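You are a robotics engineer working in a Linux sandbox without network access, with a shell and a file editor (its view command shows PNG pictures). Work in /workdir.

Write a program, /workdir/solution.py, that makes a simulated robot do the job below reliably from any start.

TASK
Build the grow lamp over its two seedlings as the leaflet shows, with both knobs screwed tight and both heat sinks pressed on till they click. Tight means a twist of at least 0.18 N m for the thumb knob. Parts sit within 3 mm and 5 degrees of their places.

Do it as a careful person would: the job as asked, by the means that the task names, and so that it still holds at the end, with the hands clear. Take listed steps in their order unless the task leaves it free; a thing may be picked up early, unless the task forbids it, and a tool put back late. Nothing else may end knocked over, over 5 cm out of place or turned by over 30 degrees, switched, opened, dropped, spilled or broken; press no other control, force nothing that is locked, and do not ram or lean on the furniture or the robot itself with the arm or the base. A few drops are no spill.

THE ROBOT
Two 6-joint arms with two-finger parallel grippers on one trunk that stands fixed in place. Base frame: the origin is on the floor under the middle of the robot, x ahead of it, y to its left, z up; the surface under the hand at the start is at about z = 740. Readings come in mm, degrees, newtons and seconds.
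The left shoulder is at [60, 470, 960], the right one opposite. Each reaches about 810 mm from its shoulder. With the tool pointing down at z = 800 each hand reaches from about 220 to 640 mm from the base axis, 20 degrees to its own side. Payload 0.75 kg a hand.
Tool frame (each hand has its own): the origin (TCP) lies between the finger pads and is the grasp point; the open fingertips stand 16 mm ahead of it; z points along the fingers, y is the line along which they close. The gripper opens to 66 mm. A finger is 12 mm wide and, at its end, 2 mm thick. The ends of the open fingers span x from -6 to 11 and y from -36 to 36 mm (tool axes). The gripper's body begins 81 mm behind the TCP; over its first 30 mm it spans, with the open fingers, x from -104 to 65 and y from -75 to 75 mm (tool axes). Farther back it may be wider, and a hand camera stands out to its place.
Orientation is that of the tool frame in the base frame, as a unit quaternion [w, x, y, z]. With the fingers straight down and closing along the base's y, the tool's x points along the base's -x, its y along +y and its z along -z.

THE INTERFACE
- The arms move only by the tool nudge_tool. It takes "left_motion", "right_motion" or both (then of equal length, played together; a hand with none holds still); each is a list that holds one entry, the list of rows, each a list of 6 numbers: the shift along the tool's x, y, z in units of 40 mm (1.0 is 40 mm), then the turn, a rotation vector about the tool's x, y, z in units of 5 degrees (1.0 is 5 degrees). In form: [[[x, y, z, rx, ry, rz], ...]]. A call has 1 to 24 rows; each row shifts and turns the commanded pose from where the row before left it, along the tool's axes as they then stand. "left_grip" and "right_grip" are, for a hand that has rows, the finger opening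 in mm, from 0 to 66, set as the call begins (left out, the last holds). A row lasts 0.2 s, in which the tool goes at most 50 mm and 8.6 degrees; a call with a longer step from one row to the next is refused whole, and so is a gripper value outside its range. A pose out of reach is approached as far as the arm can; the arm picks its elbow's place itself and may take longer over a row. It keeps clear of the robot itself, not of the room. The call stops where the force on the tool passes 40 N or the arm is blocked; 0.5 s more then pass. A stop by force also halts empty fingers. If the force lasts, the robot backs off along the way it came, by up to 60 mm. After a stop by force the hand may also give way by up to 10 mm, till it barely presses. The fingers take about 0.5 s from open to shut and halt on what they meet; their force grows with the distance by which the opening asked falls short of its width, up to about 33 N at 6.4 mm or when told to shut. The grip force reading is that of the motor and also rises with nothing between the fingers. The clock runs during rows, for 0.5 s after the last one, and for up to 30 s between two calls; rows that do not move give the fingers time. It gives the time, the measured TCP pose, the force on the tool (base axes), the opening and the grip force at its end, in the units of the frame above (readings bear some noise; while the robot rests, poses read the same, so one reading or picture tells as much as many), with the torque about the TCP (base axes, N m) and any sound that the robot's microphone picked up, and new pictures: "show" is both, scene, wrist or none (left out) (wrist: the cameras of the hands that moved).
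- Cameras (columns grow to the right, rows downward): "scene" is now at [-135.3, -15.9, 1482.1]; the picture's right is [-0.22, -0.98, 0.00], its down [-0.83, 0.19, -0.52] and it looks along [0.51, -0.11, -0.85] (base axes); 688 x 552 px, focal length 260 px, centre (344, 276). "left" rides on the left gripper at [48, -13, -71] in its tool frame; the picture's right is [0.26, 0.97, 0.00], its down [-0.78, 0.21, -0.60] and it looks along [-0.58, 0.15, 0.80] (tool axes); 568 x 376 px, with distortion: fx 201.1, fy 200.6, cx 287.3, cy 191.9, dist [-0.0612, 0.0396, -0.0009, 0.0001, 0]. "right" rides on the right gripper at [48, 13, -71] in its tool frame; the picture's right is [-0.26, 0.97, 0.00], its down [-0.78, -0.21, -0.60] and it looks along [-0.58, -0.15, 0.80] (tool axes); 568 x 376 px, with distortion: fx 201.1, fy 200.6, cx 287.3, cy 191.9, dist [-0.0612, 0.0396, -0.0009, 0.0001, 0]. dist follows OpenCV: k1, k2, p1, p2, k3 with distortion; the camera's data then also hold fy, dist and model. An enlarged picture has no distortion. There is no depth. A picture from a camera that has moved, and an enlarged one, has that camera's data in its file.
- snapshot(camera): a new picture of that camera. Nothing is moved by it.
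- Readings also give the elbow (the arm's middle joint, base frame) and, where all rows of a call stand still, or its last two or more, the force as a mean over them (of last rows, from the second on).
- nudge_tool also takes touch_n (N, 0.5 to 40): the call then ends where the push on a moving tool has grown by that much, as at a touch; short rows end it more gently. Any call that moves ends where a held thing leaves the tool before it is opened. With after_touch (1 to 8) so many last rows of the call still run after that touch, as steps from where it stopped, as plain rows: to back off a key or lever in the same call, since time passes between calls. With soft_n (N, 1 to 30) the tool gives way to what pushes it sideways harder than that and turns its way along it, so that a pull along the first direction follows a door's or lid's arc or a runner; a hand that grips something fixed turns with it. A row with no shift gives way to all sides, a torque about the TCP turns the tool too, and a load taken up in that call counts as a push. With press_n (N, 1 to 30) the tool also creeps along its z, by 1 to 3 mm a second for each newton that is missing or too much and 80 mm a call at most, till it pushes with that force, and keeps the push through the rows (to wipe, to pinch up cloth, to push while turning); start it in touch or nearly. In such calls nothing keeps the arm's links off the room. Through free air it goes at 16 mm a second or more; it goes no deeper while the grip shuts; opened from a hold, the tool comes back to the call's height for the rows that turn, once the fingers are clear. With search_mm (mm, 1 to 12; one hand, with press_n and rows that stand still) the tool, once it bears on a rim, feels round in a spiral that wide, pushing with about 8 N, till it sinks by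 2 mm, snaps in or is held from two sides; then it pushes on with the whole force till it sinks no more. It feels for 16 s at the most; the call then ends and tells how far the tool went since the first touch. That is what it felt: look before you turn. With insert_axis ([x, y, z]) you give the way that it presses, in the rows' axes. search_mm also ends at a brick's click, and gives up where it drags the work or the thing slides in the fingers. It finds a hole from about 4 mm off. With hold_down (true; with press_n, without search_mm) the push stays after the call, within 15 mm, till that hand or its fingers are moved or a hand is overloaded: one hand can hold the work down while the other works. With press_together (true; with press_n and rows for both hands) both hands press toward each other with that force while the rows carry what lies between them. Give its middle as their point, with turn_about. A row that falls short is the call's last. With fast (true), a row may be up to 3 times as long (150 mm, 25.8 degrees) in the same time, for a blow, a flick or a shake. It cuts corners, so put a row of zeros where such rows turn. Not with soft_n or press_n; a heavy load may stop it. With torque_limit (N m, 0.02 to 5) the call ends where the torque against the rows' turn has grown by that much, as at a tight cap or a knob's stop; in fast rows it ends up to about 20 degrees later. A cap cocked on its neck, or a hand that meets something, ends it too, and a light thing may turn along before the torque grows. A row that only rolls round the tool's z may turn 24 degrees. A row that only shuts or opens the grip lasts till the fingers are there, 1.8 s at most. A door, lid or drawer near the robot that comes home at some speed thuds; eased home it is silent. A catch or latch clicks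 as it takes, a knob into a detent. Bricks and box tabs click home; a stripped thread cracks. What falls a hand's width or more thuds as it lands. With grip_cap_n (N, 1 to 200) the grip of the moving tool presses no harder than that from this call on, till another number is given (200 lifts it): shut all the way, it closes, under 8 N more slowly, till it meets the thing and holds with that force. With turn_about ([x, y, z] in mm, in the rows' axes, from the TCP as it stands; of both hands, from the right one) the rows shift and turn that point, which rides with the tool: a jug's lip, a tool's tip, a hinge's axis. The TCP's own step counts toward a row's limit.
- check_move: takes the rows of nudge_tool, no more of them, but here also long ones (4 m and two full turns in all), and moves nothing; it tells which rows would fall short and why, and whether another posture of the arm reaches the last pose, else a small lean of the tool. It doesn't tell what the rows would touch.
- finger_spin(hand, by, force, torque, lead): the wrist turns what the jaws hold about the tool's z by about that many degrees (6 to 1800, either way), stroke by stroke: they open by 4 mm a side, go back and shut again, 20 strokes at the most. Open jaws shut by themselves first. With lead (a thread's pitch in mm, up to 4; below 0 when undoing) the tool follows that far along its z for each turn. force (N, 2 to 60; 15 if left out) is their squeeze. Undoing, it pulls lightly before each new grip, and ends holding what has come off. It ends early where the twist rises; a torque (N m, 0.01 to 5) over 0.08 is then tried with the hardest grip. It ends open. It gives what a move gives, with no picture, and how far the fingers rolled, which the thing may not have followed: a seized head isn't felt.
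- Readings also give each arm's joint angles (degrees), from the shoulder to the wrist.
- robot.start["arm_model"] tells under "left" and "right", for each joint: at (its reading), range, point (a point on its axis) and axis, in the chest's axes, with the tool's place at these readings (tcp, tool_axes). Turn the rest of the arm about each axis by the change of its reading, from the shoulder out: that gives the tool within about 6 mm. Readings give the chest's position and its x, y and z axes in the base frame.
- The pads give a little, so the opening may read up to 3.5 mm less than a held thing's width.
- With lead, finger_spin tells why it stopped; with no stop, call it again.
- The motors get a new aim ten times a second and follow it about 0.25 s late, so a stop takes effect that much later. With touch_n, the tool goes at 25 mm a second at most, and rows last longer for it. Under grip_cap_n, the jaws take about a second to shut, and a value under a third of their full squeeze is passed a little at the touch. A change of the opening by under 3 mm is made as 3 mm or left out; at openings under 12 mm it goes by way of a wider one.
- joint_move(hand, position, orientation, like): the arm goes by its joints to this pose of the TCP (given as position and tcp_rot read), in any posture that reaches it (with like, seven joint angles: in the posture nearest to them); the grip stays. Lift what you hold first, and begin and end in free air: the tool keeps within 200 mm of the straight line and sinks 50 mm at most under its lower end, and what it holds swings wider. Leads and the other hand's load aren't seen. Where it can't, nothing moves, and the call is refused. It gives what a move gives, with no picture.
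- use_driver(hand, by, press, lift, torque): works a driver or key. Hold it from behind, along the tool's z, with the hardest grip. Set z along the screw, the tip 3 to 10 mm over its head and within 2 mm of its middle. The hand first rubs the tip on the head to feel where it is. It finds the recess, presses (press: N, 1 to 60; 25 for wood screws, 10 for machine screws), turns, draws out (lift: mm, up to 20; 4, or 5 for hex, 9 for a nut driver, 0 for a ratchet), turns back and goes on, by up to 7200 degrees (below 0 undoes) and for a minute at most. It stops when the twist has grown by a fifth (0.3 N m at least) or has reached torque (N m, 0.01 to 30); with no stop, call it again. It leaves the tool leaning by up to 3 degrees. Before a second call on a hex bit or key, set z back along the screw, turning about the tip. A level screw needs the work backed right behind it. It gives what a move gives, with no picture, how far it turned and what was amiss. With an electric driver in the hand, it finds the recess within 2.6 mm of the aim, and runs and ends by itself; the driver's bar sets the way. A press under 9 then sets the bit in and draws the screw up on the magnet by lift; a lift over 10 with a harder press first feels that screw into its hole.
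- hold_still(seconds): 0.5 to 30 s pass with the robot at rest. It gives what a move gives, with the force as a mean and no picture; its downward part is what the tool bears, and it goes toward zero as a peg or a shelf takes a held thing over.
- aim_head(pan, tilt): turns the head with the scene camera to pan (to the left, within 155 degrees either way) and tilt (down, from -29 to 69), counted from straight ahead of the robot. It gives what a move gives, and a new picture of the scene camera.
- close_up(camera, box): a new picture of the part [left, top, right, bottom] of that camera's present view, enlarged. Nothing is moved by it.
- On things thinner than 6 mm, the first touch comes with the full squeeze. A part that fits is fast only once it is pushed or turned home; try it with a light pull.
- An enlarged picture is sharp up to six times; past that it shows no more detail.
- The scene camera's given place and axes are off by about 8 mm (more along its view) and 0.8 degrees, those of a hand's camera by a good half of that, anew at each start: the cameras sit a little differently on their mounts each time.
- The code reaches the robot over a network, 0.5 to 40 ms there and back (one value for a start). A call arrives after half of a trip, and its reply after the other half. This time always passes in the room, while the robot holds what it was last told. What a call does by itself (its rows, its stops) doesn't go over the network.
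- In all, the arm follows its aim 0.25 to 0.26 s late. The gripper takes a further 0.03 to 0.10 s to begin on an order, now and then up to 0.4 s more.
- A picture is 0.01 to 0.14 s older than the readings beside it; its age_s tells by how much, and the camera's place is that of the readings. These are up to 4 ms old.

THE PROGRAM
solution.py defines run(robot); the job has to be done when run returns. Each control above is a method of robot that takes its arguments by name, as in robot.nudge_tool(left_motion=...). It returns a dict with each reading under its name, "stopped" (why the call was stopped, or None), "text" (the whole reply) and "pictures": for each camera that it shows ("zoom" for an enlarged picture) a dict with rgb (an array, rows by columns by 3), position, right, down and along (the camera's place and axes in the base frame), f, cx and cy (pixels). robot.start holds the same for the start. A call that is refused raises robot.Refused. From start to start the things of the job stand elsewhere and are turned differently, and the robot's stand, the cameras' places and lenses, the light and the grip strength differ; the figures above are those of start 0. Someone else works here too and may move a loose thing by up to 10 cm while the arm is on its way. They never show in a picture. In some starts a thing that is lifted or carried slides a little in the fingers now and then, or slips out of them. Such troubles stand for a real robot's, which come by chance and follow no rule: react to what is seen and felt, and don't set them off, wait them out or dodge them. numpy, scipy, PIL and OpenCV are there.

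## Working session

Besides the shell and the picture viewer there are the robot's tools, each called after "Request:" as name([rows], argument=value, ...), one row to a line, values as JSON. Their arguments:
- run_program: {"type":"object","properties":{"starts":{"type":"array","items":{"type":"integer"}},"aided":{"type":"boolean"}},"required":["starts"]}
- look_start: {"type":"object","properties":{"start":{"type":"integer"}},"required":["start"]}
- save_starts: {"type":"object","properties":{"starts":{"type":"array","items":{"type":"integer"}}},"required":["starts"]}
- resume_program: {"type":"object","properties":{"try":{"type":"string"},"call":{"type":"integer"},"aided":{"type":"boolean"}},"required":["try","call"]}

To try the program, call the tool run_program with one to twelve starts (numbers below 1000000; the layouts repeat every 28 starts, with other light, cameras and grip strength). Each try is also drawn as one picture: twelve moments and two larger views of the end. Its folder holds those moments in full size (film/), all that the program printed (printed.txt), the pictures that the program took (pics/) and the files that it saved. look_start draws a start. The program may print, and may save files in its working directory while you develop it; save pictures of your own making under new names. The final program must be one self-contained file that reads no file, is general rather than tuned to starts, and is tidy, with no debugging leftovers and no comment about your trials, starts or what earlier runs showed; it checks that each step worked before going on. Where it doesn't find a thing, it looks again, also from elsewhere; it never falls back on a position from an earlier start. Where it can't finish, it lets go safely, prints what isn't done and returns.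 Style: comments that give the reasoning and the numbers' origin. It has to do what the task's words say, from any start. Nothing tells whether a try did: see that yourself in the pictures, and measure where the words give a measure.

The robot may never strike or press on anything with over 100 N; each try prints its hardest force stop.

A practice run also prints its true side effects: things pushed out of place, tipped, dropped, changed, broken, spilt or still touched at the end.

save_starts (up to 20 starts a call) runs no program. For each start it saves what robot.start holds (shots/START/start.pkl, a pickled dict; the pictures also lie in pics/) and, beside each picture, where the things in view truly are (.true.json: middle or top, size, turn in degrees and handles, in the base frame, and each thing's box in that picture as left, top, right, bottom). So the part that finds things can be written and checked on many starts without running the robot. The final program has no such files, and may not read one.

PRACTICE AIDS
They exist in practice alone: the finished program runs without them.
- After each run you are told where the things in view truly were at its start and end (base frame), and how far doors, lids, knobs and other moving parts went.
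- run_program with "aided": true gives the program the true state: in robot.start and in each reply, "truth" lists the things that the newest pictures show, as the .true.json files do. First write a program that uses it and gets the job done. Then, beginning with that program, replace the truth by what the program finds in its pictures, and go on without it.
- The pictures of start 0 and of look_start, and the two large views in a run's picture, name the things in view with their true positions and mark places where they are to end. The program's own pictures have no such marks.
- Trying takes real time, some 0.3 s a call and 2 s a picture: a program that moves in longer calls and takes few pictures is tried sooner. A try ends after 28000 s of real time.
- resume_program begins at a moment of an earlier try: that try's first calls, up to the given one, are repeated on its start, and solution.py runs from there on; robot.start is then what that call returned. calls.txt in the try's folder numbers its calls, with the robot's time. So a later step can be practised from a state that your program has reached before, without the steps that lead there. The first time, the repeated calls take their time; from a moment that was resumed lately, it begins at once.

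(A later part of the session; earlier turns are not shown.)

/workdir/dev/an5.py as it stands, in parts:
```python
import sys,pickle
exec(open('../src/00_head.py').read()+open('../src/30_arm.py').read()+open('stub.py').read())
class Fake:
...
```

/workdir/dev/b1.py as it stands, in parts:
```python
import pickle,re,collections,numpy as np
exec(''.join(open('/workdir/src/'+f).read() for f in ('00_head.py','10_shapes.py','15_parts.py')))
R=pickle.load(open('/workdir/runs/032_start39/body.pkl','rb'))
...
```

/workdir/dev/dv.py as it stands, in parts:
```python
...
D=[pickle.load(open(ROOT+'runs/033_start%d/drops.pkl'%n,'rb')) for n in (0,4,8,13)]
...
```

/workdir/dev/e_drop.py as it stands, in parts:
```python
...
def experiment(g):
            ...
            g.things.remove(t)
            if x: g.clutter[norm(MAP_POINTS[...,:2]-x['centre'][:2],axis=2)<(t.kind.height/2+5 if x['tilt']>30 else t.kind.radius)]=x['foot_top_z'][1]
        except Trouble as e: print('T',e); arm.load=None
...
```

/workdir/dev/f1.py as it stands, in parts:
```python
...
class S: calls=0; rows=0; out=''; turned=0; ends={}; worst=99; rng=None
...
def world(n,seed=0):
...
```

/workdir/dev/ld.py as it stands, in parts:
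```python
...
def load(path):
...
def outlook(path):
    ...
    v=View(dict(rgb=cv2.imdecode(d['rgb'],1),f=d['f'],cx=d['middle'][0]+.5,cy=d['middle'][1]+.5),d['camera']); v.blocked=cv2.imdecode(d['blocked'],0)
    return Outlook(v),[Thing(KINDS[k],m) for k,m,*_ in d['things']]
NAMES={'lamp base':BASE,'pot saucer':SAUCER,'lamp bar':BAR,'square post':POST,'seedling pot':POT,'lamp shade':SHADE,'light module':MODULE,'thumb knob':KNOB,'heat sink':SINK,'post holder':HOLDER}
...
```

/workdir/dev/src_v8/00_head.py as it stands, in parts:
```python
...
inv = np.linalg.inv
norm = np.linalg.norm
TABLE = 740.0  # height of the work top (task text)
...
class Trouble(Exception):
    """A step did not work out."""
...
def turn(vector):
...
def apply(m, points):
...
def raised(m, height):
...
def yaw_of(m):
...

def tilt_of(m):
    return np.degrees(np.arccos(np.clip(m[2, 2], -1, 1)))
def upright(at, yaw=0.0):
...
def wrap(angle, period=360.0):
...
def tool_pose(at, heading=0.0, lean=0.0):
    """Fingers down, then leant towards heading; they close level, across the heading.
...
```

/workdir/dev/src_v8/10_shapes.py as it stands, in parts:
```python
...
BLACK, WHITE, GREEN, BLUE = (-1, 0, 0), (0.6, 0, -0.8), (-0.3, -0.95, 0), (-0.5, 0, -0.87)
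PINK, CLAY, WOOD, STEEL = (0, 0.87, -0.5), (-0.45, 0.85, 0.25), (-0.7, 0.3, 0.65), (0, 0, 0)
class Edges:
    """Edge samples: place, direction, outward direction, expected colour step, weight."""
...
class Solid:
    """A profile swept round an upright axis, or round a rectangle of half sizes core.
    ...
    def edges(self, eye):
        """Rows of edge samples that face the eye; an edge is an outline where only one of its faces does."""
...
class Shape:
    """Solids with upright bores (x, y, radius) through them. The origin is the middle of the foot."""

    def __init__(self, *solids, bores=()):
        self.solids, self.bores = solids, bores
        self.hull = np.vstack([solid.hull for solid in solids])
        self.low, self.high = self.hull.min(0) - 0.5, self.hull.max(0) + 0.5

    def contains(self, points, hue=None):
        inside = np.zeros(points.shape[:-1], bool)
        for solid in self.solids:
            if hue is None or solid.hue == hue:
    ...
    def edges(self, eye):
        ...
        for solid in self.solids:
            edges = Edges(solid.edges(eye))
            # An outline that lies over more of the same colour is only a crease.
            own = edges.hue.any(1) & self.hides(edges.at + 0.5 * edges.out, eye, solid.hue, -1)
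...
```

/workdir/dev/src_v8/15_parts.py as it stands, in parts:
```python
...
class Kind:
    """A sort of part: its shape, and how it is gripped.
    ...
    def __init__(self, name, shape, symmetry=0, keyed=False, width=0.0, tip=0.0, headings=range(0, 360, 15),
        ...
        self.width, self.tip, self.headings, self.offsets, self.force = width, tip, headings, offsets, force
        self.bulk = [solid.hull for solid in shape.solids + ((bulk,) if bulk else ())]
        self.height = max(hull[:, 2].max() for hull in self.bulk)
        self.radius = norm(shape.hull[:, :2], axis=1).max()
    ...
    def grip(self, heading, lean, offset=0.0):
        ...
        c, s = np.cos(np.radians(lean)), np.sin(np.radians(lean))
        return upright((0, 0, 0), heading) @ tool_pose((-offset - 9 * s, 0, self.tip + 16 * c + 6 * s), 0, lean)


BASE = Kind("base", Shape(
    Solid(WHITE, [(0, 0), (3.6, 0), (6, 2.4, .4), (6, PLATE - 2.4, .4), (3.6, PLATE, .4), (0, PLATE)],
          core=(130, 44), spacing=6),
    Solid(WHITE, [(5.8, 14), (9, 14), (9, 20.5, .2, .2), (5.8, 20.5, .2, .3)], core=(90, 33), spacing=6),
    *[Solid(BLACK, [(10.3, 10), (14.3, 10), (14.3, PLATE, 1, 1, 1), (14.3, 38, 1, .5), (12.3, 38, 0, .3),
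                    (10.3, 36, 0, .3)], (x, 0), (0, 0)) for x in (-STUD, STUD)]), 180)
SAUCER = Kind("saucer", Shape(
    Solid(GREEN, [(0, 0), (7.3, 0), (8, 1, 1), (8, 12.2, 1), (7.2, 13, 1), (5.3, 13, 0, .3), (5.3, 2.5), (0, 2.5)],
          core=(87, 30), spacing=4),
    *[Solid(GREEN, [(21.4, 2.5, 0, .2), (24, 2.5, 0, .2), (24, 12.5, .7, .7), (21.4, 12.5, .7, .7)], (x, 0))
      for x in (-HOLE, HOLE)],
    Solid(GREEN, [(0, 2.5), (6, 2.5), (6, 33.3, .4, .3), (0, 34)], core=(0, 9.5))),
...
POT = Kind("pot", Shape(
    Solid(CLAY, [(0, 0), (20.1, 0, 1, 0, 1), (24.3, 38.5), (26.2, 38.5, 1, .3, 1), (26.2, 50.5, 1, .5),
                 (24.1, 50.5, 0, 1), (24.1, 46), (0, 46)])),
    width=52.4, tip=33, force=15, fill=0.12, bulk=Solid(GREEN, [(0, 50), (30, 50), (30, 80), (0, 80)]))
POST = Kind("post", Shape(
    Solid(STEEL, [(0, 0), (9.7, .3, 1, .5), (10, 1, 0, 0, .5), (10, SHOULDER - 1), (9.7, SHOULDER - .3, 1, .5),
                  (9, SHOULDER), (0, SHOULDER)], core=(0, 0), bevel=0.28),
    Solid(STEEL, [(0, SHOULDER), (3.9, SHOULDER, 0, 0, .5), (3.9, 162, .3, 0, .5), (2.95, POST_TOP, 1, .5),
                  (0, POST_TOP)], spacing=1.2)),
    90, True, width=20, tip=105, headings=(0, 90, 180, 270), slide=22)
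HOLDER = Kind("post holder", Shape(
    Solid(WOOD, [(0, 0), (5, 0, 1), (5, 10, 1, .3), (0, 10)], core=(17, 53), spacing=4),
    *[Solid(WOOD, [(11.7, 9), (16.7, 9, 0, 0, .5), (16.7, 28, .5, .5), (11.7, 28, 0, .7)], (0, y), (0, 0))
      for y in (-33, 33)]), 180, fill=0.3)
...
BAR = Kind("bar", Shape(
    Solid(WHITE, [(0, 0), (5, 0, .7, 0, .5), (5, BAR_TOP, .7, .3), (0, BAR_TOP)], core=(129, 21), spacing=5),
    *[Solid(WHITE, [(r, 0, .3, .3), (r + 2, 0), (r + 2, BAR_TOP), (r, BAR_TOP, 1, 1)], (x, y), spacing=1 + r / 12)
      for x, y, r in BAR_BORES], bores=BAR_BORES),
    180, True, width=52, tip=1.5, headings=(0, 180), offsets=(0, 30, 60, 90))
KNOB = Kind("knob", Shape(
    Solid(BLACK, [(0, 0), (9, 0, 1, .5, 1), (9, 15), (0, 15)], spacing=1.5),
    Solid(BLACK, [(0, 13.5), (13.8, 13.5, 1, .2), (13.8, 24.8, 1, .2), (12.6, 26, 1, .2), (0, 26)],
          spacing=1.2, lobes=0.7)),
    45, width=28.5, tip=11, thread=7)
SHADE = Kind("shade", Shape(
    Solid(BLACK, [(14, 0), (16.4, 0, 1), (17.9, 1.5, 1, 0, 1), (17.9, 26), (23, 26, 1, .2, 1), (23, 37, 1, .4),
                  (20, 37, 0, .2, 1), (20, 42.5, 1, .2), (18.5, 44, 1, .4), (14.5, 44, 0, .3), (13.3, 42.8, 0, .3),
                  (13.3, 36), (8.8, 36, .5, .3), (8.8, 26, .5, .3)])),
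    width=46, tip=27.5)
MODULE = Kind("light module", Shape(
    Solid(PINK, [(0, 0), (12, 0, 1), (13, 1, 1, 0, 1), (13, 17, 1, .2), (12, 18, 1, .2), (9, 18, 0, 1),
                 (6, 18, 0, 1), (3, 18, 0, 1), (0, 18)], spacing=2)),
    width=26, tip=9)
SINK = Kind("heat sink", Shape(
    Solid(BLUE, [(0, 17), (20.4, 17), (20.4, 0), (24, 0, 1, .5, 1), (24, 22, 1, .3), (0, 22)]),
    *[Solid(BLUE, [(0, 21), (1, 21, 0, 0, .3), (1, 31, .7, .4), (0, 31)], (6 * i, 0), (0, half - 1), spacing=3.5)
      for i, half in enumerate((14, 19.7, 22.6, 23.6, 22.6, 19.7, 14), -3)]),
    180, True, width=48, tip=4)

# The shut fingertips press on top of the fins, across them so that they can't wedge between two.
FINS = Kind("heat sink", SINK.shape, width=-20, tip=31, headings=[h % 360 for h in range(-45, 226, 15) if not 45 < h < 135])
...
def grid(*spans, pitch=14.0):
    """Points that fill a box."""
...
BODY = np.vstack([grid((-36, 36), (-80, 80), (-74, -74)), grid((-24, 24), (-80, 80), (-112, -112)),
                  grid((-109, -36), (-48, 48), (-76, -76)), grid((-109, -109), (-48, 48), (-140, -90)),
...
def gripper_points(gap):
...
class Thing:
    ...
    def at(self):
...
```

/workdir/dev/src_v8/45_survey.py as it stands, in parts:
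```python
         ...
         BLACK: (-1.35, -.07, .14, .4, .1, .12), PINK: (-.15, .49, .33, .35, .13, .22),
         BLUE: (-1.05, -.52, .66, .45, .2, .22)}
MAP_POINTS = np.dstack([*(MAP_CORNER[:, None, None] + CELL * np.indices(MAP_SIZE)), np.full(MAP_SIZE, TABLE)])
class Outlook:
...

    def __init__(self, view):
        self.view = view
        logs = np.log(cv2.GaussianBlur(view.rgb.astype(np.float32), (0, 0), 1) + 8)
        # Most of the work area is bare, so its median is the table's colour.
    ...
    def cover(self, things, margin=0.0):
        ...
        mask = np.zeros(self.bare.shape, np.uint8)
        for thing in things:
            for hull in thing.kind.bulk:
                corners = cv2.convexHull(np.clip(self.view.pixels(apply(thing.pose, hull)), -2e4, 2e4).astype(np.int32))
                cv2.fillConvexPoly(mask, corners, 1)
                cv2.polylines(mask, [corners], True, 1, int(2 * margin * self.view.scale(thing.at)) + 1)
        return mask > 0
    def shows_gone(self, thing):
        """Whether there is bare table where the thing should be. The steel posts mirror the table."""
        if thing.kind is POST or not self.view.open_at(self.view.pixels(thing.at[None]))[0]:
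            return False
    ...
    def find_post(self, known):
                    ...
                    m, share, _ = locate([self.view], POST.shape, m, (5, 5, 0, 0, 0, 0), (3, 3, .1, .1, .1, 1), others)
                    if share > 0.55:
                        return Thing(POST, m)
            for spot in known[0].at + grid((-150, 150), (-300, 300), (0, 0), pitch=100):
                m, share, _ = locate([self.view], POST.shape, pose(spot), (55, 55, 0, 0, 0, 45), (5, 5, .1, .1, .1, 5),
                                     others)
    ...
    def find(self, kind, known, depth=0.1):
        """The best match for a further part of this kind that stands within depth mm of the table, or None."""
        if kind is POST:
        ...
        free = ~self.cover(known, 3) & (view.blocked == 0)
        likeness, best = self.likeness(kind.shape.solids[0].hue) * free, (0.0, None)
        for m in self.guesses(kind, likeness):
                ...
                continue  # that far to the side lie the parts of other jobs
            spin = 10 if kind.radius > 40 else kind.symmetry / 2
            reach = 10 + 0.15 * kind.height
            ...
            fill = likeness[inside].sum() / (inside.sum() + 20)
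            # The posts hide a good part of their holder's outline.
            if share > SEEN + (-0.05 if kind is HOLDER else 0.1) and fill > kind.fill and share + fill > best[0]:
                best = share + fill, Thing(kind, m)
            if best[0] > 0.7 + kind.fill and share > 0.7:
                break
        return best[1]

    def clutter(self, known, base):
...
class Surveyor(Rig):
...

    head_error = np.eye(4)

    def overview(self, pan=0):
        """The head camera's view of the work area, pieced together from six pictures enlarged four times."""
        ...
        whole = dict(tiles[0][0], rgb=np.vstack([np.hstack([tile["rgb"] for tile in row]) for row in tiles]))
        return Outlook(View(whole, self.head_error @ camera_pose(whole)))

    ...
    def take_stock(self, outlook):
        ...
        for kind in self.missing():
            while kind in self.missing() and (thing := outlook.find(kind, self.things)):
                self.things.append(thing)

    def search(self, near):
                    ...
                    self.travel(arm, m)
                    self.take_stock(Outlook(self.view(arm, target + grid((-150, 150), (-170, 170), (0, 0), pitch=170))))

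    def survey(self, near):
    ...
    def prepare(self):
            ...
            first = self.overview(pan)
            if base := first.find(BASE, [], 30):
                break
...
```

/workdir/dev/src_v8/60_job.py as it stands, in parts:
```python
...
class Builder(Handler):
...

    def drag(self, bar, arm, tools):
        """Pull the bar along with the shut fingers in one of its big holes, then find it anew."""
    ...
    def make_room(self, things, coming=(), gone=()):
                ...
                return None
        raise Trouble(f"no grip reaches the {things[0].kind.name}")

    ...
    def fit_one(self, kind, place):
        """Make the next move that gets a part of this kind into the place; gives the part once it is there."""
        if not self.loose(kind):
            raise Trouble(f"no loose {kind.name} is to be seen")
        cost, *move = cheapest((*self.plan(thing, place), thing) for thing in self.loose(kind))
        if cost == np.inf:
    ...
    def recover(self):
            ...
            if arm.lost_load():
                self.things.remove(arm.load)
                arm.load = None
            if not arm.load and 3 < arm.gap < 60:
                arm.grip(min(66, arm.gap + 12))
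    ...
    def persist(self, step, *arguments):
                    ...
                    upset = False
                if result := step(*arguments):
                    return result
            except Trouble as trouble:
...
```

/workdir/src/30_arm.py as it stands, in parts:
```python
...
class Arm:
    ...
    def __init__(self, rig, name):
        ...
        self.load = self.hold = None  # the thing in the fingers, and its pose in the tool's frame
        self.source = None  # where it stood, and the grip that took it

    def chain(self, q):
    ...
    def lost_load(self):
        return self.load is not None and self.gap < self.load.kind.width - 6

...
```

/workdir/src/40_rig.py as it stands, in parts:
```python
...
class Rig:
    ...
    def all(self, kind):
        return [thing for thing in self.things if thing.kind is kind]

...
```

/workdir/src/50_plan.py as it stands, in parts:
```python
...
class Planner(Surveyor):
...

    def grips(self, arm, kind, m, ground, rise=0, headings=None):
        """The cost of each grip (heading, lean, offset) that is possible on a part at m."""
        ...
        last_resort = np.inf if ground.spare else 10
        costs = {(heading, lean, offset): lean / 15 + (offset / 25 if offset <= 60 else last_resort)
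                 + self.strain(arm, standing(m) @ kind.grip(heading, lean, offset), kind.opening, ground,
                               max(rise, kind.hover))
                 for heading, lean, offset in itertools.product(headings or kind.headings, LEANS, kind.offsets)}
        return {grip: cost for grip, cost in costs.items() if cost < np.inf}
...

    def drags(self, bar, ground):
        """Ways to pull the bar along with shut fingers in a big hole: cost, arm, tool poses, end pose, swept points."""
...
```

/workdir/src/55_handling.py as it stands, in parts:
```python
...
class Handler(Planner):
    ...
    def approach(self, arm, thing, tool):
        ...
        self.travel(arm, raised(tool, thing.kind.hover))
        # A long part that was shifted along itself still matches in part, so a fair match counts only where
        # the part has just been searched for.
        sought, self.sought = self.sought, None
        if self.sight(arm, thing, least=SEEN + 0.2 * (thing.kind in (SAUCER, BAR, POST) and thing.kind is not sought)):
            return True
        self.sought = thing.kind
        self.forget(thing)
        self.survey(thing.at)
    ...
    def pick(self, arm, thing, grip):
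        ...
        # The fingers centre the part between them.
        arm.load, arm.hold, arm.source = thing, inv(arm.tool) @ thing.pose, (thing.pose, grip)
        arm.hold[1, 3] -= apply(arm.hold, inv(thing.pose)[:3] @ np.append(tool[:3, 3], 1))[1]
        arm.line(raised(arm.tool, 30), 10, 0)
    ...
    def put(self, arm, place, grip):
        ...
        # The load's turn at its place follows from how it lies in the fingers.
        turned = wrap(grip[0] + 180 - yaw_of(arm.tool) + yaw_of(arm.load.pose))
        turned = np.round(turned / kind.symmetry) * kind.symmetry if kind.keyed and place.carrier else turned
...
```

```bash
cd /workdir; cp -r src dev/src_v9; python3 - <<'E'
def sub(f,a,b):
    s=open('src/'+f).read(); assert s.count(a)==1,(f,a,s.count(a)); open('src/'+f,'w').write(s.replace(a,b))
f='10_shapes.py'
sub(f,'''    """Solids with upright bores (x, y, radius) through them. The origin is the middle of the foot."""

    def __init__(self, *solids, bores=()):
        self.solids, self.bores = solids, bores
        self.hull = np.vstack([solid.hull for solid in solids])
''','''    """Solids with upright bores (x, y, radius) through them, posed by frame. The origin is the middle of the foot."""

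    def __init__(self, *solids, bores=(), frame=np.eye(4)):
        self.solids, self.bores, self.frame = solids, bores, frame
        self.hull = apply(frame, np.vstack([solid.hull for solid in solids]))
''')
sub(f,'''        inside = np.zeros(points.shape[:-1], bool)
''','''        points, inside = apply(inv(self.frame), points), np.zeros(points.shape[:-1], bool)
''')
sub(f,'''            edges = Edges(solid.edges(eye))
''','''            edges = Edges(solid.edges(apply(inv(self.frame), eye)))
            edges.at[:] = apply(self.frame, edges.at)
            edges.along[:], edges.out[:] = edges.along @ self.frame[:3, :3].T, edges.out @ self.frame[:3, :3].T
''')
f='15_parts.py'
sub(f,'''        self.bulk = [solid.hull for solid in shape.solids + ((bulk,) if bulk else ())]
''','''        self.bulk = [apply(shape.frame, solid.hull) for solid in shape.solids + ((bulk,) if bulk else ())]
        self.extra, self.proper, self.falls, self.waist = bulk, self, [], 0.0
''')
sub(f,'''        return upright((0, 0, 0), heading) @ tool_pose((-offset - 9 * s, 0, self.tip + 16 * c + 6 * s), 0, lean)
''','''        return (upright((self.waist, 0, 0), heading)
                @ tool_pose((-offset - 9 * s, 0, self.tip + 16 * c + 6 * abs(s)), 0, lean))

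    def may_lie(self, tilt, level, width):
        """Add a way in which the part comes to rest after a fall, tipped by tilt towards its x, as a kind of its own.

        It is then gripped at that level of its axis, where it has that width.
        """
        frame = pose(by=(0, tilt, 0)) @ pose((0, 0, -self.shape.high[2] / 2))
        frame = raised(frame, -apply(frame, self.shape.hull)[:, 2].min())
        waist, _, height = apply(frame, (0, 0, level))
        sideways = tilt < 180
        kind = Kind(self.name, Shape(*self.shape.solids, frame=frame), 360 * sideways, sideways, width,
                    max(height - 9, 2.5), range(0, 360, 180 if sideways else 15), force=self.force, bulk=self.extra,
                    fill=self.fill)
        # A quarter turn stands a lying part up, and lays an upturned one on its side.
        kind.proper, kind.waist, kind.next = self, waist, self if sideways else self.falls[0]
        self.falls.append(kind)
''')
sub(f,'''# The shut fingertips press''','''# The tilts follow from the edges on which each profile can rest.
POT.may_lie(81, 44, 52.4)
POST.may_lie(90, 105, 20)
SHADE.may_lie(78.3, 31.5, 46)
SHADE.may_lie(180, 12, 35.8)
KNOB.may_lie(90, 19.5, 28.5)
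KNOB.may_lie(68, 19.5, 28.5)
KNOB.may_lie(180, 6, 18)
MODULE.may_lie(90, 9, 26)
MODULE.may_lie(180, 9, 26)
SINK.may_lie(90, 11, 48)
SINK.may_lie(180, 11, 48)

# The shut fingertips press''')
sub(f,'''(20.4, 17), (20.4, 0), (24, 0''','''(20.4, 17, 0, .5), (20.4, 0, .5, 1), (24, 0''')
sub(f,'''Solid(BLACK, [(14, 0), (16.4''','''Solid(BLACK, [(14, 0, 0, .5), (16.4''')
sub(f,'''Solid(BLACK, [(0, 0), (9, 0, 1, .5, 1), (9, 15), (0, 15)], spacing=1.5)''','''Solid(BLACK, [(4.2, 0, 0, .7), (9, 0, 1, .5, 1), (9, 15), (4.2, 15)], spacing=1.5)''')
f='45_survey.py'
sub(f,'''         BLUE: (-1.05, -.52, .66, .45, .2, .22)}''','''         BLUE: (-1.05, -.52, .66, .45, .2, .22), STEEL: (.05, -.09, .16, .4, .06, .08)}''')
sub(f,'''                    if share > 0.55:
                        return Thing(POST, m)''','''                    if share > 0.55:
                        return share, Thing(POST, m)''')
sub(f,'''                    return Thing(POST, m)
        return None
''','''                    return share, Thing(POST, m)
        return 0.0, None
''')
sub(f,'''within depth mm of the table, or None."""''','''within depth mm of the table: share, thing."""''')
sub(f,'''* free, (0.0, None)''','''* free, (0.0, 0.0, None)''')
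sub(f,'''            spin = 10 if kind.radius > 40 else kind.symmetry / 2''','''            spin = 10 if kind.radius > 40 and kind.symmetry == 180 else kind.symmetry / 2''')
sub(f,'''                best = share + fill, Thing(kind, m)''','''                best = share + fill, share, Thing(kind, m)''')
sub(f,'''        return best[1]
''','''        return best[1:]

    def find_any(self, kinds, known):
        """The best match among these ways to lie, or None. An upturned part shows less, so the first is favoured."""
        found = [self.find(kind, known) for kind in kinds]
        return max(found, key=lambda match: match[0] + 0.08 * (match is found[0]) * bool(match[1]))[1]
''')
sub(f,'''            while kind in self.missing() and (thing := outlook.find(kind, self.things)):
''','''            ways = [kind] + kind.falls * (kind in self.fallen)
            while kind in self.missing() and (thing := outlook.find_any(ways, self.things)):
''')
sub(f,'''first.find(BASE, [], 30):''','''first.find(BASE, [], 30)[1]:''')
sub(f,'''    head_error = np.eye(4)
''','''    head_error = np.eye(4)
    fallen = ()  # the kinds that may not stand upright any more
''')
sub('40_rig.py','''if thing.kind is kind]''','''if thing.kind.proper is kind]''')
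E
cat > dev/dt.py <<'E'
__name__='x'; exec(open('/workdir/dev/dv.py').read())
def kname(k): return '%s/%d'%(k.name,round(tilt_of(k.shape.frame)))
def thing_of(t):
    k=NAMES[t['name']]; c=np.array(t['centre'])
    if t['tilt']<30: return Thing(k,upright((*c[:2],t['foot_top_z'][0]),t['yaw']))
    return Thing(min(k.falls,key=lambda f:abs(tilt_of(f.shape.frame)-t['tilt'])),upright((*c[:2],TABLE)))
for d in D:
    T=[t for t in d['truth'] if t['centre'][2]>700]
    for vi,v in enumerate(d['V']):
        o=Outlook(v)
        known=[Thing(KINDS[k],m) for k,m in d['things'] if KINDS[k] not in SMALL]
        for t in T:
            k=NAMES[t['name']]; c=np.array(t['centre'])
            if k not in SMALL or not v.open_at(v.pixels(c[None]))[0] or (len(sys.argv)>1 and not any(a in k.name for a in sys.argv[1:])): continue
            # mask the twin by a generous upright stand-in
            twins=[Thing(Kind('x',Shape(Solid(BLACK,[(0,0),(r,0),(r,h),(0,h)]))),upright((*u['centre'][:2],TABLE))) for u in T if u is not t and u['name']==t['name'] for r,h in [(min(30,NAMES[u['name']].radius*1.1),u['foot_top_z'][1]-TABLE)]]
            t0=time.time(); R=[o.find(w,known+twins) if w is not POST or vi==0 else (0,None) for w in [k]+k.falls]
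            best=max(R,key=lambda m:m[0]+.08*(m is R[0])*bool(m[1]))[1]
            ok=best and best.kind is thing_of(t).kind and norm(best.at[:2]-c[:2])<22
            print('  ' if ok else 'XX',D.index(d) if 0 else '',vi,t['name'],t['tilt'],c[:2],' '.join('%d:%.2f%s'%(round(tilt_of(w.shape.frame)),s,'' if not x or norm(x.at[:2]-c[:2])<22 else '*') for w,(s,x) in zip([k]+k.falls,R)),'%.0fs'%(time.time()-t0),flush=True)
E
export OMP_NUM_THREADS=1; python3 dev/dt.py pot shade knob > /tmp/a.txt & python3 dev/dt.py post module sink > /tmp/b.txt; wait; cat /tmp/a.txt /tmp/b.txt
```

```text
    0 seedling pot 81 [293.  79.] 0:0.00 81:0.67 4s
    0 lamp shade 0 [ 379. -300.] 0:0.83 78:0.73 180:0.56 2s
    0 seedling pot 81 [659. 361.] 0:0.00 81:0.67 6s
    0 lamp shade 79 [ 563. -291.] 0:0.00 78:0.74 180:0.00 2s
    0 thumb knob 0 [ 536. -366.] 0:0.87 90:0.73 68:0.66 180:0.00 5s
    0 thumb knob 90 [ 276. -479.] 0:0.00 90:0.91 68:0.56 180:0.00 7s
    1 lamp shade 0 [ 379. -300.] 0:0.84 78:0.00 180:0.60 4s
    1 thumb knob 0 [ 536. -366.] 0:0.89 90:0.70 68:0.74* 180:0.63* 3s
    2 seedling pot 81 [293.  79.] 0:0.00 81:0.75 1s
    3 seedling pot 81 [293.  79.] 0:0.00 81:0.81 1s
    0 seedling pot 81 [297. 262.] 0:0.00 81:0.78 2s
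    0 lamp shade 78 [ 277. -301.] 0:0.00 78:0.81 180:0.00 2s
    0 lamp shade 0 [ 478. -158.] 0:0.83 78:0.73 180:0.65 2s
    0 thumb knob 180 [ 365. -163.] 0:0.68 90:0.57 68:0.74 180:0.93 10s
    0 thumb knob 180 [ 407. -129.] 0:0.75 90:0.62 68:0.83 180:0.93 9s
    1 lamp shade 0 [ 478. -158.] 0:0.85 78:0.75 180:0.57 2s
    1 thumb knob 180 [ 365. -163.] 0:0.80 90:0.63* 68:0.65* 180:0.90 10s
XX  1 thumb knob 180 [ 407. -129.] 0:0.87 90:0.63* 68:0.67 180:0.93 9s
XX  3 seedling pot 81 [297. 262.] 0:0.00 81:0.80* 1s
    0 seedling pot 81 [460. 348.] 0:0.00 81:0.66 5s
    0 lamp shade 0 [ 527. -221.] 0:0.87 78:0.70 180:0.00 2s
    0 seedling pot 81 [289. 304.] 0:0.00 81:0.76 2s
    0 lamp shade 78 [ 910. -171.] 0:0.00 78:0.65 180:0.00 4s
XX  0 thumb knob 90 [380. -33.] 0:0.00 90:0.00 68:0.00 180:0.00 5s
    0 thumb knob 68 [ 251. -220.] 0:0.00 90:0.00 68:0.84 180:0.00 9s
    1 lamp shade 0 [ 527. -221.] 0:0.79 78:0.66 180:0.58 5s
    1 thumb knob 68 [ 251. -220.] 0:0.00 90:0.70 68:0.84 180:0.00 5s
    2 thumb knob 90 [380. -33.] 0:0.00 90:0.91 68:0.00 180:0.59 4s
    2 thumb knob 68 [ 251. -220.] 0:0.76 90:0.69 68:0.86 180:0.59 3s
    3 seedling pot 81 [460. 348.] 0:0.00 81:0.63 3s
    3 seedling pot 81 [289. 304.] 0:0.00 81:0.81 2s
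    3 thumb knob 90 [380. -33.] 0:0.00 90:0.80 68:0.00 180:0.00 8s
    0 seedling pot 0 [281. 156.] 0:0.87 81:0.00 5s
    0 lamp shade 180 [ 419. -462.] 0:0.00 78:0.00 180:0.93 3s
    0 seedling pot 0 [389. 225.] 0:0.85 81:0.00 4s
    0 lamp shade 0 [ 525. -245.] 0:0.87 78:0.69 180:0.00 2s
    0 thumb knob 180 [ 436. -244.] 0:0.79 90:0.70 68:0.71 180:0.94 10s
    1 lamp shade 180 [ 419. -462.] 0:0.62 78:0.00 180:0.93 7s
    1 lamp shade 0 [ 525. -245.] 0:0.81 78:0.71 180:0.57 1s
    1 thumb knob 180 [ 436. -244.] 0:0.80 90:0.63* 68:0.85 180:0.93 6s
    2 thumb knob 180 [ 436. -244.] 0:0.74 90:0.68* 68:0.57* 180:0.95 6s
XX  3 seedling pot 0 [281. 156.] 0:0.00 81:0.00 3s
XX  3 seedling pot 0 [389. 225.] 0:0.00 81:0.00 4s
XX  0 square post 79 [391.  34.] 0:0.00 90:0.71* 18s
    0 light module 0 [361. 255.] 0:0.95 90:0.86 180:0.95 2s
    0 square post 0 [602. 153.] 0:0.95 90:0.71* 2s
    0 heat sink 0 [ 415. -230.] 0:0.95 90:0.00 180:0.00 8s
XX  0 heat sink 0 [ 249. -233.] 0:0.00 90:0.00 180:0.00 9s
    1 heat sink 0 [ 415. -230.] 0:0.84 90:0.57* 180:0.00 5s
XX  1 heat sink 0 [ 249. -233.] 0:0.00 90:0.57* 180:0.00 7s
XX  2 square post 79 [391.  34.] 0:0.00 90:0.80* 1s
    3 light module 0 [361. 255.] 0:0.93 90:0.00 180:0.90 1s
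    0 square post 90 [364. 331.] 0:0.00 90:0.94 17s
    0 light module 180 [313. -86.] 0:0.00 90:0.77 180:0.95 2s
    0 square post 0 [525. 340.] 0:0.97 90:0.73* 2s
    0 light module 0 [ 363. -126.] 0:0.96 90:0.90 180:0.95 2s
    0 heat sink 90 [ 558. -122.] 0:0.00 90:0.92 180:0.00 7s
    0 heat sink 0 [416. -80.] 0:0.91 90:0.59* 180:0.74 7s
    1 light module 180 [313. -86.] 0:0.00 90:0.59 180:0.93 1s
    1 light module 0 [ 363. -126.] 0:0.94 90:0.58 180:0.90 1s
    1 heat sink 90 [ 558. -122.] 0:0.00 90:0.83 180:0.00 3s
    1 heat sink 0 [416. -80.] 0:0.94 90:0.68 180:0.64 4s
    3 square post 90 [364. 331.] 0:0.00 90:0.93 1s
XX  3 square post 0 [525. 340.] 0:0.00 90:0.93* 1s
    0 square post 90 [414. 234.] 0:0.00 90:0.67 30s
    0 light module 180 [355. 132.] 0:0.00 90:0.60 180:0.78 3s
XX  0 square post 90 [361. 157.] 0:0.00 90:0.66* 29s
    0 light module 0 [ 304. -182.] 0:0.95 90:0.73 180:0.95 2s
    0 heat sink 180 [ 441. -184.] 0:0.00 90:0.57 180:0.83 10s
    0 heat sink 0 [ 336. -251.] 0:0.94 90:0.00 180:0.00 8s
    1 light module 0 [ 304. -182.] 0:0.93 90:0.57 180:0.90 1s
    1 heat sink 180 [ 441. -184.] 0:0.59 90:0.00 180:0.92 6s
    1 heat sink 0 [ 336. -251.] 0:0.83 90:0.00 180:0.00 2s
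    2 light module 180 [355. 132.] 0:0.00 90:0.59 180:0.75 1s
    2 square post 90 [361. 157.] 0:0.00 90:0.84 3s
    2 light module 0 [ 304. -182.] 0:0.94 90:0.82 180:0.92 1s
XX  3 square post 90 [414. 234.] 0:0.00 90:0.90* 3s
    3 light module 180 [355. 132.] 0:0.00 90:0.56 180:0.66 1s
XX  3 square post 90 [361. 157.] 0:0.00 90:0.92* 2s
    0 square post 0 [417. 112.] 0:0.92 90:0.62* 18s
    0 light module 0 [305.  90.] 0:0.95 90:0.70 180:0.95 3s
    0 square post 0 [359.  92.] 0:0.83 90:0.62* 12s
    0 light module 90 [ 323. -282.] 0:0.00 90:0.95 180:0.00 2s
    0 heat sink 0 [ 347. -247.] 0:0.92 90:0.00 180:0.63 3s
    0 heat sink 0 [512.  79.] 0:0.96 90:0.00 180:0.00 4s
    1 light module 90 [ 323. -282.] 0:0.00 90:0.95 180:0.64 1s
    1 heat sink 0 [ 347. -247.] 0:0.86 90:0.63 180:0.00 4s
XX  2 square post 0 [417. 112.] 0:0.00 90:0.66* 2s
    2 light module 0 [305.  90.] 0:0.94 90:0.81 180:0.92 1s
    2 heat sink 0 [512.  79.] 0:0.96 90:0.73 180:0.78 3s
    3 light module 0 [305.  90.] 0:0.94 90:0.00 180:0.90 1s
XX  3 square post 0 [359.  92.] 0:0.00 90:0.00 8s
```

```bash
cd /workdir; python3 - <<'E'
def sub(f,a,b):
    s=open('src/'+f).read(); assert s.count(a)==1,(f,a,s.count(a)); open('src/'+f,'w').write(s.replace(a,b))
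f='45_survey.py'
sub(f,'''        """The best match among these ways to lie, or None. An upturned part shows less, so the first is favoured."""
        found = [self.find(kind, known) for kind in kinds]
        return max(found, key=lambda match: match[0] + 0.08 * (match is found[0]) * bool(match[1]))[1]
''','''        """The best match among these ways to lie, or None. Where two match alike, the first is taken."""
        found = [self.find(kind, known) for kind in kinds]
        return max(found, key=lambda match: match[0] * (1.04 if match is found[0] else 1))[1]
''')
sub(f,'''            # The posts hide a good part of their holder's outline.
            if share > SEEN + (-0.05 if kind is HOLDER else 0.1) and fill > kind.fill and share + fill > best[0]:
''','''            if any(thing.kind is kind and norm(thing.at - m[:3, 3]) < 15 for thing in self.phantoms):
                continue
            # The posts hide a good part of their holder's outline; a lying one is like many a straight edge.
            if share > SEEN + {HOLDER: -0.05, POST: 0.3}.get(kind.proper, 0.1) and fill > kind.fill \\
                    and share + fill > best[0]:
''')
sub(f,'''    def __init__(self, view):
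        self.view = view
''','''    def __init__(self, view, phantoms):
        self.view, self.phantoms = view, phantoms
''')
sub(f,'''return Outlook(View(whole, self.head_error @ camera_pose(whole)))''','''return Outlook(View(whole, self.head_error @ camera_pose(whole)), self.phantoms)''')
sub(f,'''                    self.take_stock(Outlook(self.view(arm, target + grid((-150, 150), (-170, 170), (0, 0), pitch=170))))
''','''                    view = self.view(arm, target + grid((-150, 150), (-170, 170), (0, 0), pitch=170))
                    self.take_stock(Outlook(view, self.phantoms))
''')
sub(f,'''    fallen = ()  # the kinds that may not stand upright any more
''','''    fallen = ()  # the kinds that may not stand upright any more
    phantoms = ()  # matches that proved false
''')
sub(f,'''        if thing.kind is POST or not''','''        if thing.kind.proper is POST or not''')
sub('15_parts.py','''        self.falls.append(kind)
''','''        self.falls.append(kind)

    def tipping(self, heading, lean):
        """This lying kind's frame within that of the next, once the hand has swung from that lean to the other side."""
        return self.next.shape.frame @ inv(self.shape.frame) @ upright((0, 0, 0), 180 * (lean > 0) - heading)
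''')
sub('00_head.py','''def tilt_of(m):''','''def heading_of(tool):
    """The heading that tool_pose was given, whatever the lean."""
    return np.degrees(np.arctan2(-tool[0, 1], tool[1, 1]))


def tilt_of(m):''')
f='50_plan.py'
sub(f,'''rise=0, headings=None):''','''rise=0, headings=None, leans=LEANS):''')
sub(f,'''(heading, lean, offset): lean / 15 +''','''(heading, lean, offset): abs(lean) / 15 +''')
sub(f,'''itertools.product(headings or kind.headings, LEANS, kind.offsets)}''','''itertools.product(headings or kind.headings, leans, kind.offsets)}''')
sub(f,'''    def drags(self, bar, ground):''','''    def tipping_grips(self, arm, kind, m, ground):
        """The cost of each grip on a lying part at m that is leant far enough to give it a quarter turn."""
        def leant_enough(heading, lean, _):
            tool = kind.tipping(heading, lean) @ kind.grip(heading, lean)
            return tilt_of(tool) > 129 and apply(tool, BODY)[:, 2].min() > 3

        costs = self.grips(arm, kind, m, ground, leans=(-45, -40, -35, -25, 25, 35, 40, 45, 50))
        return {grip: cost for grip, cost in costs.items()
                if (not kind.keyed or grip[0] == 180 * (grip[1] > 0)) and leant_enough(*grip)}

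    def plan_righting(self, thing):
        """The cheapest move of a lying part towards upright: cost, arm, grip, next kind, change of frame, spot.

        Where no hand can lean over it the right way, it is first laid down turned.
        """
        kind, ground = thing.kind, self.ground(thing)
        spots = [Place(None, spot, yaw=yaw) for spot in self.spots(thing)[:6] for yaw in range(0, 360, 20)]
        for goal in (kind.next, kind):
            onward = {spot: 0 if goal is kind.proper else
                      min([np.inf] + [cost for arm in self.arms
                                      for cost in self.tipping_grips(arm, goal, spot.pose, ground).values()])
                      for spot in spots}
            moves = []
            for arm in self.arms:
                starts = (self.grips if goal is kind else self.tipping_grips)(arm, kind, thing.pose, ground)
                for grip, spot in itertools.product(sorted(starts, key=starts.get)[:6], spots):
                    change = np.eye(4) if goal is kind else kind.tipping(*grip[:2])
                    cost = self.strain(arm, spot.pose @ change @ kind.grip(*grip), goal.opening, ground, goal.hover)
                    moves.append((starts[grip] + cost + onward[spot], arm, grip, goal, change, spot))
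            if cheapest(moves)[0] < np.inf:
                break
        return cheapest(moves)

    def drags(self, bar, ground):''')
f='30_arm.py'
sub(f,'''        self.source = None  # where it stood, and the grip that took it
''','''        self.source = self.width = None  # where it stood and the grip that took it; its width there
''')
sub(f,'''self.gap < self.load.kind.width - 6''','''self.gap < self.width - 6''')
f='55_handling.py'
sub(f,'''        arm.load, arm.hold, arm.source = thing, inv(arm.tool) @ thing.pose, (thing.pose, grip)
''','''        arm.load, arm.hold, arm.source, arm.width = thing, inv(arm.tool) @ thing.pose, (thing.pose, grip), kind.width
''')
sub(f,'''wrap(grip[0] + 180 - yaw_of(arm.tool) + yaw_of(arm.load.pose))''','''wrap(grip[0] - heading_of(inv(arm.hold)))''')
sub(f,'''        # A long part that was shifted along itself still matches in part, so a fair match counts only where
        # the part has just been searched for.
        sought, self.sought = self.sought, None
        if self.sight(arm, thing, least=SEEN + 0.2 * (thing.kind in (SAUCER, BAR, POST) and thing.kind is not sought)):
            return True
        self.sought = thing.kind
''','''        # A part that was shifted along itself or overturned still matches in part. So a fair match counts only
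        # where the part has just been searched for, or where leaves may hide it.
        fresh, self.sought = self.sought is thing.kind, None
        if self.sight(arm, thing, least=SEEN if fresh or thing.kind is POT else SEEN + 0.2):
            return True
        self.sought, self.phantoms = thing.kind, self.phantoms + (thing,) * fresh
''')
f='60_job.py'
sub(f,'''    def drag(self, bar, arm, tools):''','''    def right(self, thing):
        """Make the next move that stands a fallen part up again."""
        cost, *move = self.plan_righting(thing)
        if cost == np.inf:
            return self.make_room([thing])
        arm, grip, kind, change, spot = move
        if self.pick(arm, thing, grip):
            thing.kind, arm.hold = kind, arm.hold @ inv(change)
            thing.pose, grip = arm.tool @ arm.hold, (heading_of(inv(arm.hold)), np.nan, 0)
            arm.source = spot.pose, grip
            self.put(arm, spot, grip)
            self.let_go(arm, kind)
            # It may roll or wobble as it is let go, and the turn of its fins or lobes is not known.
            thing.pose, thing.measured = upright((*thing.at[:2], TABLE), yaw_of(thing.pose)), False

    def drag(self, bar, arm, tools):''')
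sub(f,'''        raise Trouble(f"no grip reaches the {things[0].kind.name}")''','''        for thing in things:
            if not thing.measured:
                self.phantoms += (thing,)
                self.forget(thing)
        raise Trouble(f"no grip reaches the {things[0].kind.name}")''')
sub(f,'''        if not self.loose(kind):
            raise''','''        if not self.loose(kind):
            self.fallen += (kind,)
            raise''')
sub(f,'''                self.things.remove(arm.load)
''','''                self.things.remove(arm.load)
                self.fallen += (arm.load.kind.proper,)
''')
sub(f,'''                if result := step(*arguments):
''','''                if lying := [thing for thing in self.things if thing.kind is not thing.kind.proper]:
                    self.right(lying[0])
                elif result := step(*arguments):
''')
E
sed -i 's/return Outlook(v),/return Outlook(v,()),/' dev/ld.py; sed -i 's/o=Outlook(v)/o=Outlook(v,())/' dev/dt.py
cat > dev/f4.py <<'E'
"""Dry run of righting: python3 f4.py seed count"""
__name__='x'; exec(open('/workdir/dev/f1.py').read())
rng=np.random.default_rng(int(sys.argv[1]))
for it in range(int(sys.argv[2])):
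    n=int(rng.integers(28)); g=world(n,1); K=SMALL[it%6]; t=g.loose(K)[rng.integers(2)]; kind=K.falls[rng.integers(len(K.falls))]
    if K not in (POT,POST):
        for o in g.loose(SAUCER,POT,POST,BAR): g.things.remove(o)
        L=g.lamp()[:6]
        for o in L: o.fitted=True
        g.things+=L
    else: g.things.remove(g.all(SAUCER)[0])
    gr=g.ground(t)
    for _ in range(200):
        m=upright((*(t.at[:2]+rng.normal(0,50,2)),TABLE),rng.uniform(-180,180)); h=apply(m,kind.shape.hull)
        if gr.tops[tuple(cells_of(h).T)].max()<TABLE+1 and g.table[tuple(cells_of(h).T)].all(): break
    t.kind,t.pose=kind,m; S.calls=S.rows=0; S.out='%2d %s/%d %s %d:'%(n,K.name,round(tilt_of(kind.shape.frame)),m[:2,3].round(),yaw_of(m)); t0=time.time()
    try:
        for a in g.arms: g.park(a)
        g.persist(lambda: True); S.out+=' -> %s'%t.at.round()
    except RuntimeError: S.out+=' XXX'
    except Exception as e: S.out+=' XXX '+(str(e) if isinstance(e,Trouble) else traceback.format_exc())
    print(S.out,'| %.0fs'%(time.time()-t0),flush=True)
E
cd dev; export OMP_NUM_THREADS=1; python3 f4.py 1 24 > /tmp/a.txt 2>&1 & python3 f4.py 2 24 > /tmp/b.txt 2>&1; wait; cat /tmp/a.txt /tmp/b.txt | cut -c1-200
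```

```text
Still running in the background as job /tmp/bash_jobs.1000/ddb41378cbff (pid 11699).
```

```bash
cat /tmp/a.txt /tmp/b.txt | cut -c1-200
```

```text
Mishap: no grip reaches the post
13 post/90 [608. 169.] 161: XXX | 0s
 6 pot/81 [320. 337.] -32: pot:l0> pot:l-35? pot:l-35> -> [320. 140. 740.] | 2s
18 knob/90 [ 587. -260.] -61: kno:r0? kno:r0> kno:r-40? kno:r-40> -> [ 300. -120.  740.] | 4s
Mishap: no grip reaches the shade
 0 shade/180 [ 639. -240.] -131: XXX | 19s
10 light module/180 [325. 239.] -79: mod:l0> mod:l0> mod:l0> mod:l0> mod:l0> mod:l0> mod:l0> mod:l0> mod:l0> mod:l0> mod:l0> mod:l0> mod:l0> mod:l0> mod:l0> mod:l0> mod:l0> mod:l0> mod:l0> mod:l0> mod
 5 heat sink/90 [ 534. -442.] -122: sin:r15? sin:r15> sin:l-45? sin:l0> sin:l-45> -> [300. 120. 740.] | 6s
Mishap: no grip reaches the post
 9 post/90 [582. 419.] 150: pos:l0? pos:l0> XXX | 4s
11 pot/81 [502. 302.] -126: pos:l0? pot:l5> pot:r35> -> [ 300. -300.  740.] | 5s
15 knob/90 [ 584. -345.] 108: kno:r50? kno:r35> kno:l-40> -> [340. 100. 740.] | 2s
19 shade/78 [ 397. -337.] 130: sha:r35? sha:r35> -> [ 300. -120.  740.] | 0s
23 light module/90 [270.  11.] 150: mod:l5> mod:l50> -> [300. 120. 740.] | 2s
13 heat sink/180 [321.  27.] -91: sin:l45> sin:l50? sin:l0> sin:l-45? sin:l-45> -> [300. 160. 740.] | 4s
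Mishap: no grip reaches the post
19 post/90 [663. 164.] -85: XXX | 0s
15 pot/81 [342. 222.] 111: pot:l0> pot:l-35? pot:l-35> -> [360. 220. 740.] | 2s
Mishap: no grip reaches the post
23 post/90 [507. 286.] 47: XXX | 0s
26 pot/81 [404. 346.] -112: pot:l45? pot:l40> pot:l35? pot:l35> -> [300. 180. 740.] | 3s
 9 knob/68 [338. -40.] -65: kno:r-35? kno:r-35> -> [340. 120. 740.] | 1s
Mishap: no grip reaches the shade
14 shade/180 [ 414. -168.] 138: sin:r0? sin:r0> sin:r0? sin:r0> sin:r0> sin:r0> sin:r0> XXX | 167s
14 light module/90 [378. -14.] 5: mod:l20? mod:l0> mod:l50> -> [340. 120. 740.] | 4s
23 heat sink/180 [ 335. -249.] 141: sin:r0> sin:r0> sin:r0> sin:r0> sin:r0> sin:r0> sin:r0> sin:r0> sin:r0> sin:r0> sin:r0> sin:r0> sin:r0> sin:r0> sin:r0> sin:r0> sin:r0> sin:r0> sin:r0> sin:r0> sin:
Mishap: no grip reaches the post
12 post/90 [634. 250.] 37: XXX | 0s
 4 pot/81 [363. 386.] -144: pot:l0? pot:l0> pot:l-35> -> [300. 180. 740.] | 3s
 7 knob/68 [ 629. -243.] 157: kno:r25> -> [ 300. -120.  740.] | 0s
```

```bash
kill -- -$(cat /tmp/bash_jobs.1000/ddb41378cbff/pid); cd /workdir/dev; cat > /tmp/t.py <<'E'
__name__='x'; exec(open('/workdir/dev/f1.py').read())
for K in (MODULE,SINK,SHADE,KNOB,POT,POST):
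  for kind in K.falls:
    print(K.name,round(tilt_of(kind.shape.frame)),'tip %.1f'%kind.tip,end=': ')
    for lean in (-50,-45,-40,-35,-25,25,35,40,45,50):
        h=180*(lean>0); a=kind.grip(h,lean); tool=kind.tipping(h,lean)@a
        if tilt_of(tool)>129: print('%d(%.0f,%.0f)'%(lean,apply(a,gripper_points(kind.opening))[:,2].min(),apply(tool,gripper_points(kind.opening))[:,2].min()),end=' ')
    print()
E
python3 /tmp/t.py
```

```text
light module 90 tip 4.0: -50(-16,3) -45(-4,3) -40(8,-0) 40(8,-20) 45(7,-8) 50(4,4) 
light module 180 tip 2.5: -50(-17,7) -45(-5,7) -40(7,4) 40(6,-16) 45(6,-4) 50(2,8) 
heat sink 90 tip 15.0: -50(-5,5) -45(7,5) -40(19,2) 40(19,-18) 45(18,-6) 50(15,6) 
heat sink 180 tip 11.0: -50(-9,18) -45(3,18) -40(15,15) 40(15,-5) 45(14,7) 50(11,19) 
shade 78 tip 14.6: -50(-5,27) -45(7,27) -40(19,26) -35(19,26) 35(19,19) 40(18,27) 45(18,27) 50(14,28) 
shade 180 tip 23.0: 
knob 90 tip 5.5: -50(-14,14) -45(-2,13) -40(10,10) 40(9,-9) 45(9,3) 50(5,15) 
knob 68 tip 6.7: -50(-13,16) -45(-1,16) -40(11,15) -35(11,15) -25(12,14) 25(11,7) 35(11,15) 40(10,16) 45(10,16) 50(7,17) 
knob 180 tip 11.0: -50(-9,9) -45(3,8) -40(15,5) 40(15,-14) 45(14,-2) 50(11,10) 
pot 81 tip 17.7: -50(-2,39) -45(10,39) -40(22,38) -35(22,38) 35(22,25) 40(21,37) 45(21,39) 50(18,40) 
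post 90 tip 2.5: -50(-17,99) -45(-5,99) -40(7,96) 40(6,76) 45(6,88) 50(2,100) 
```

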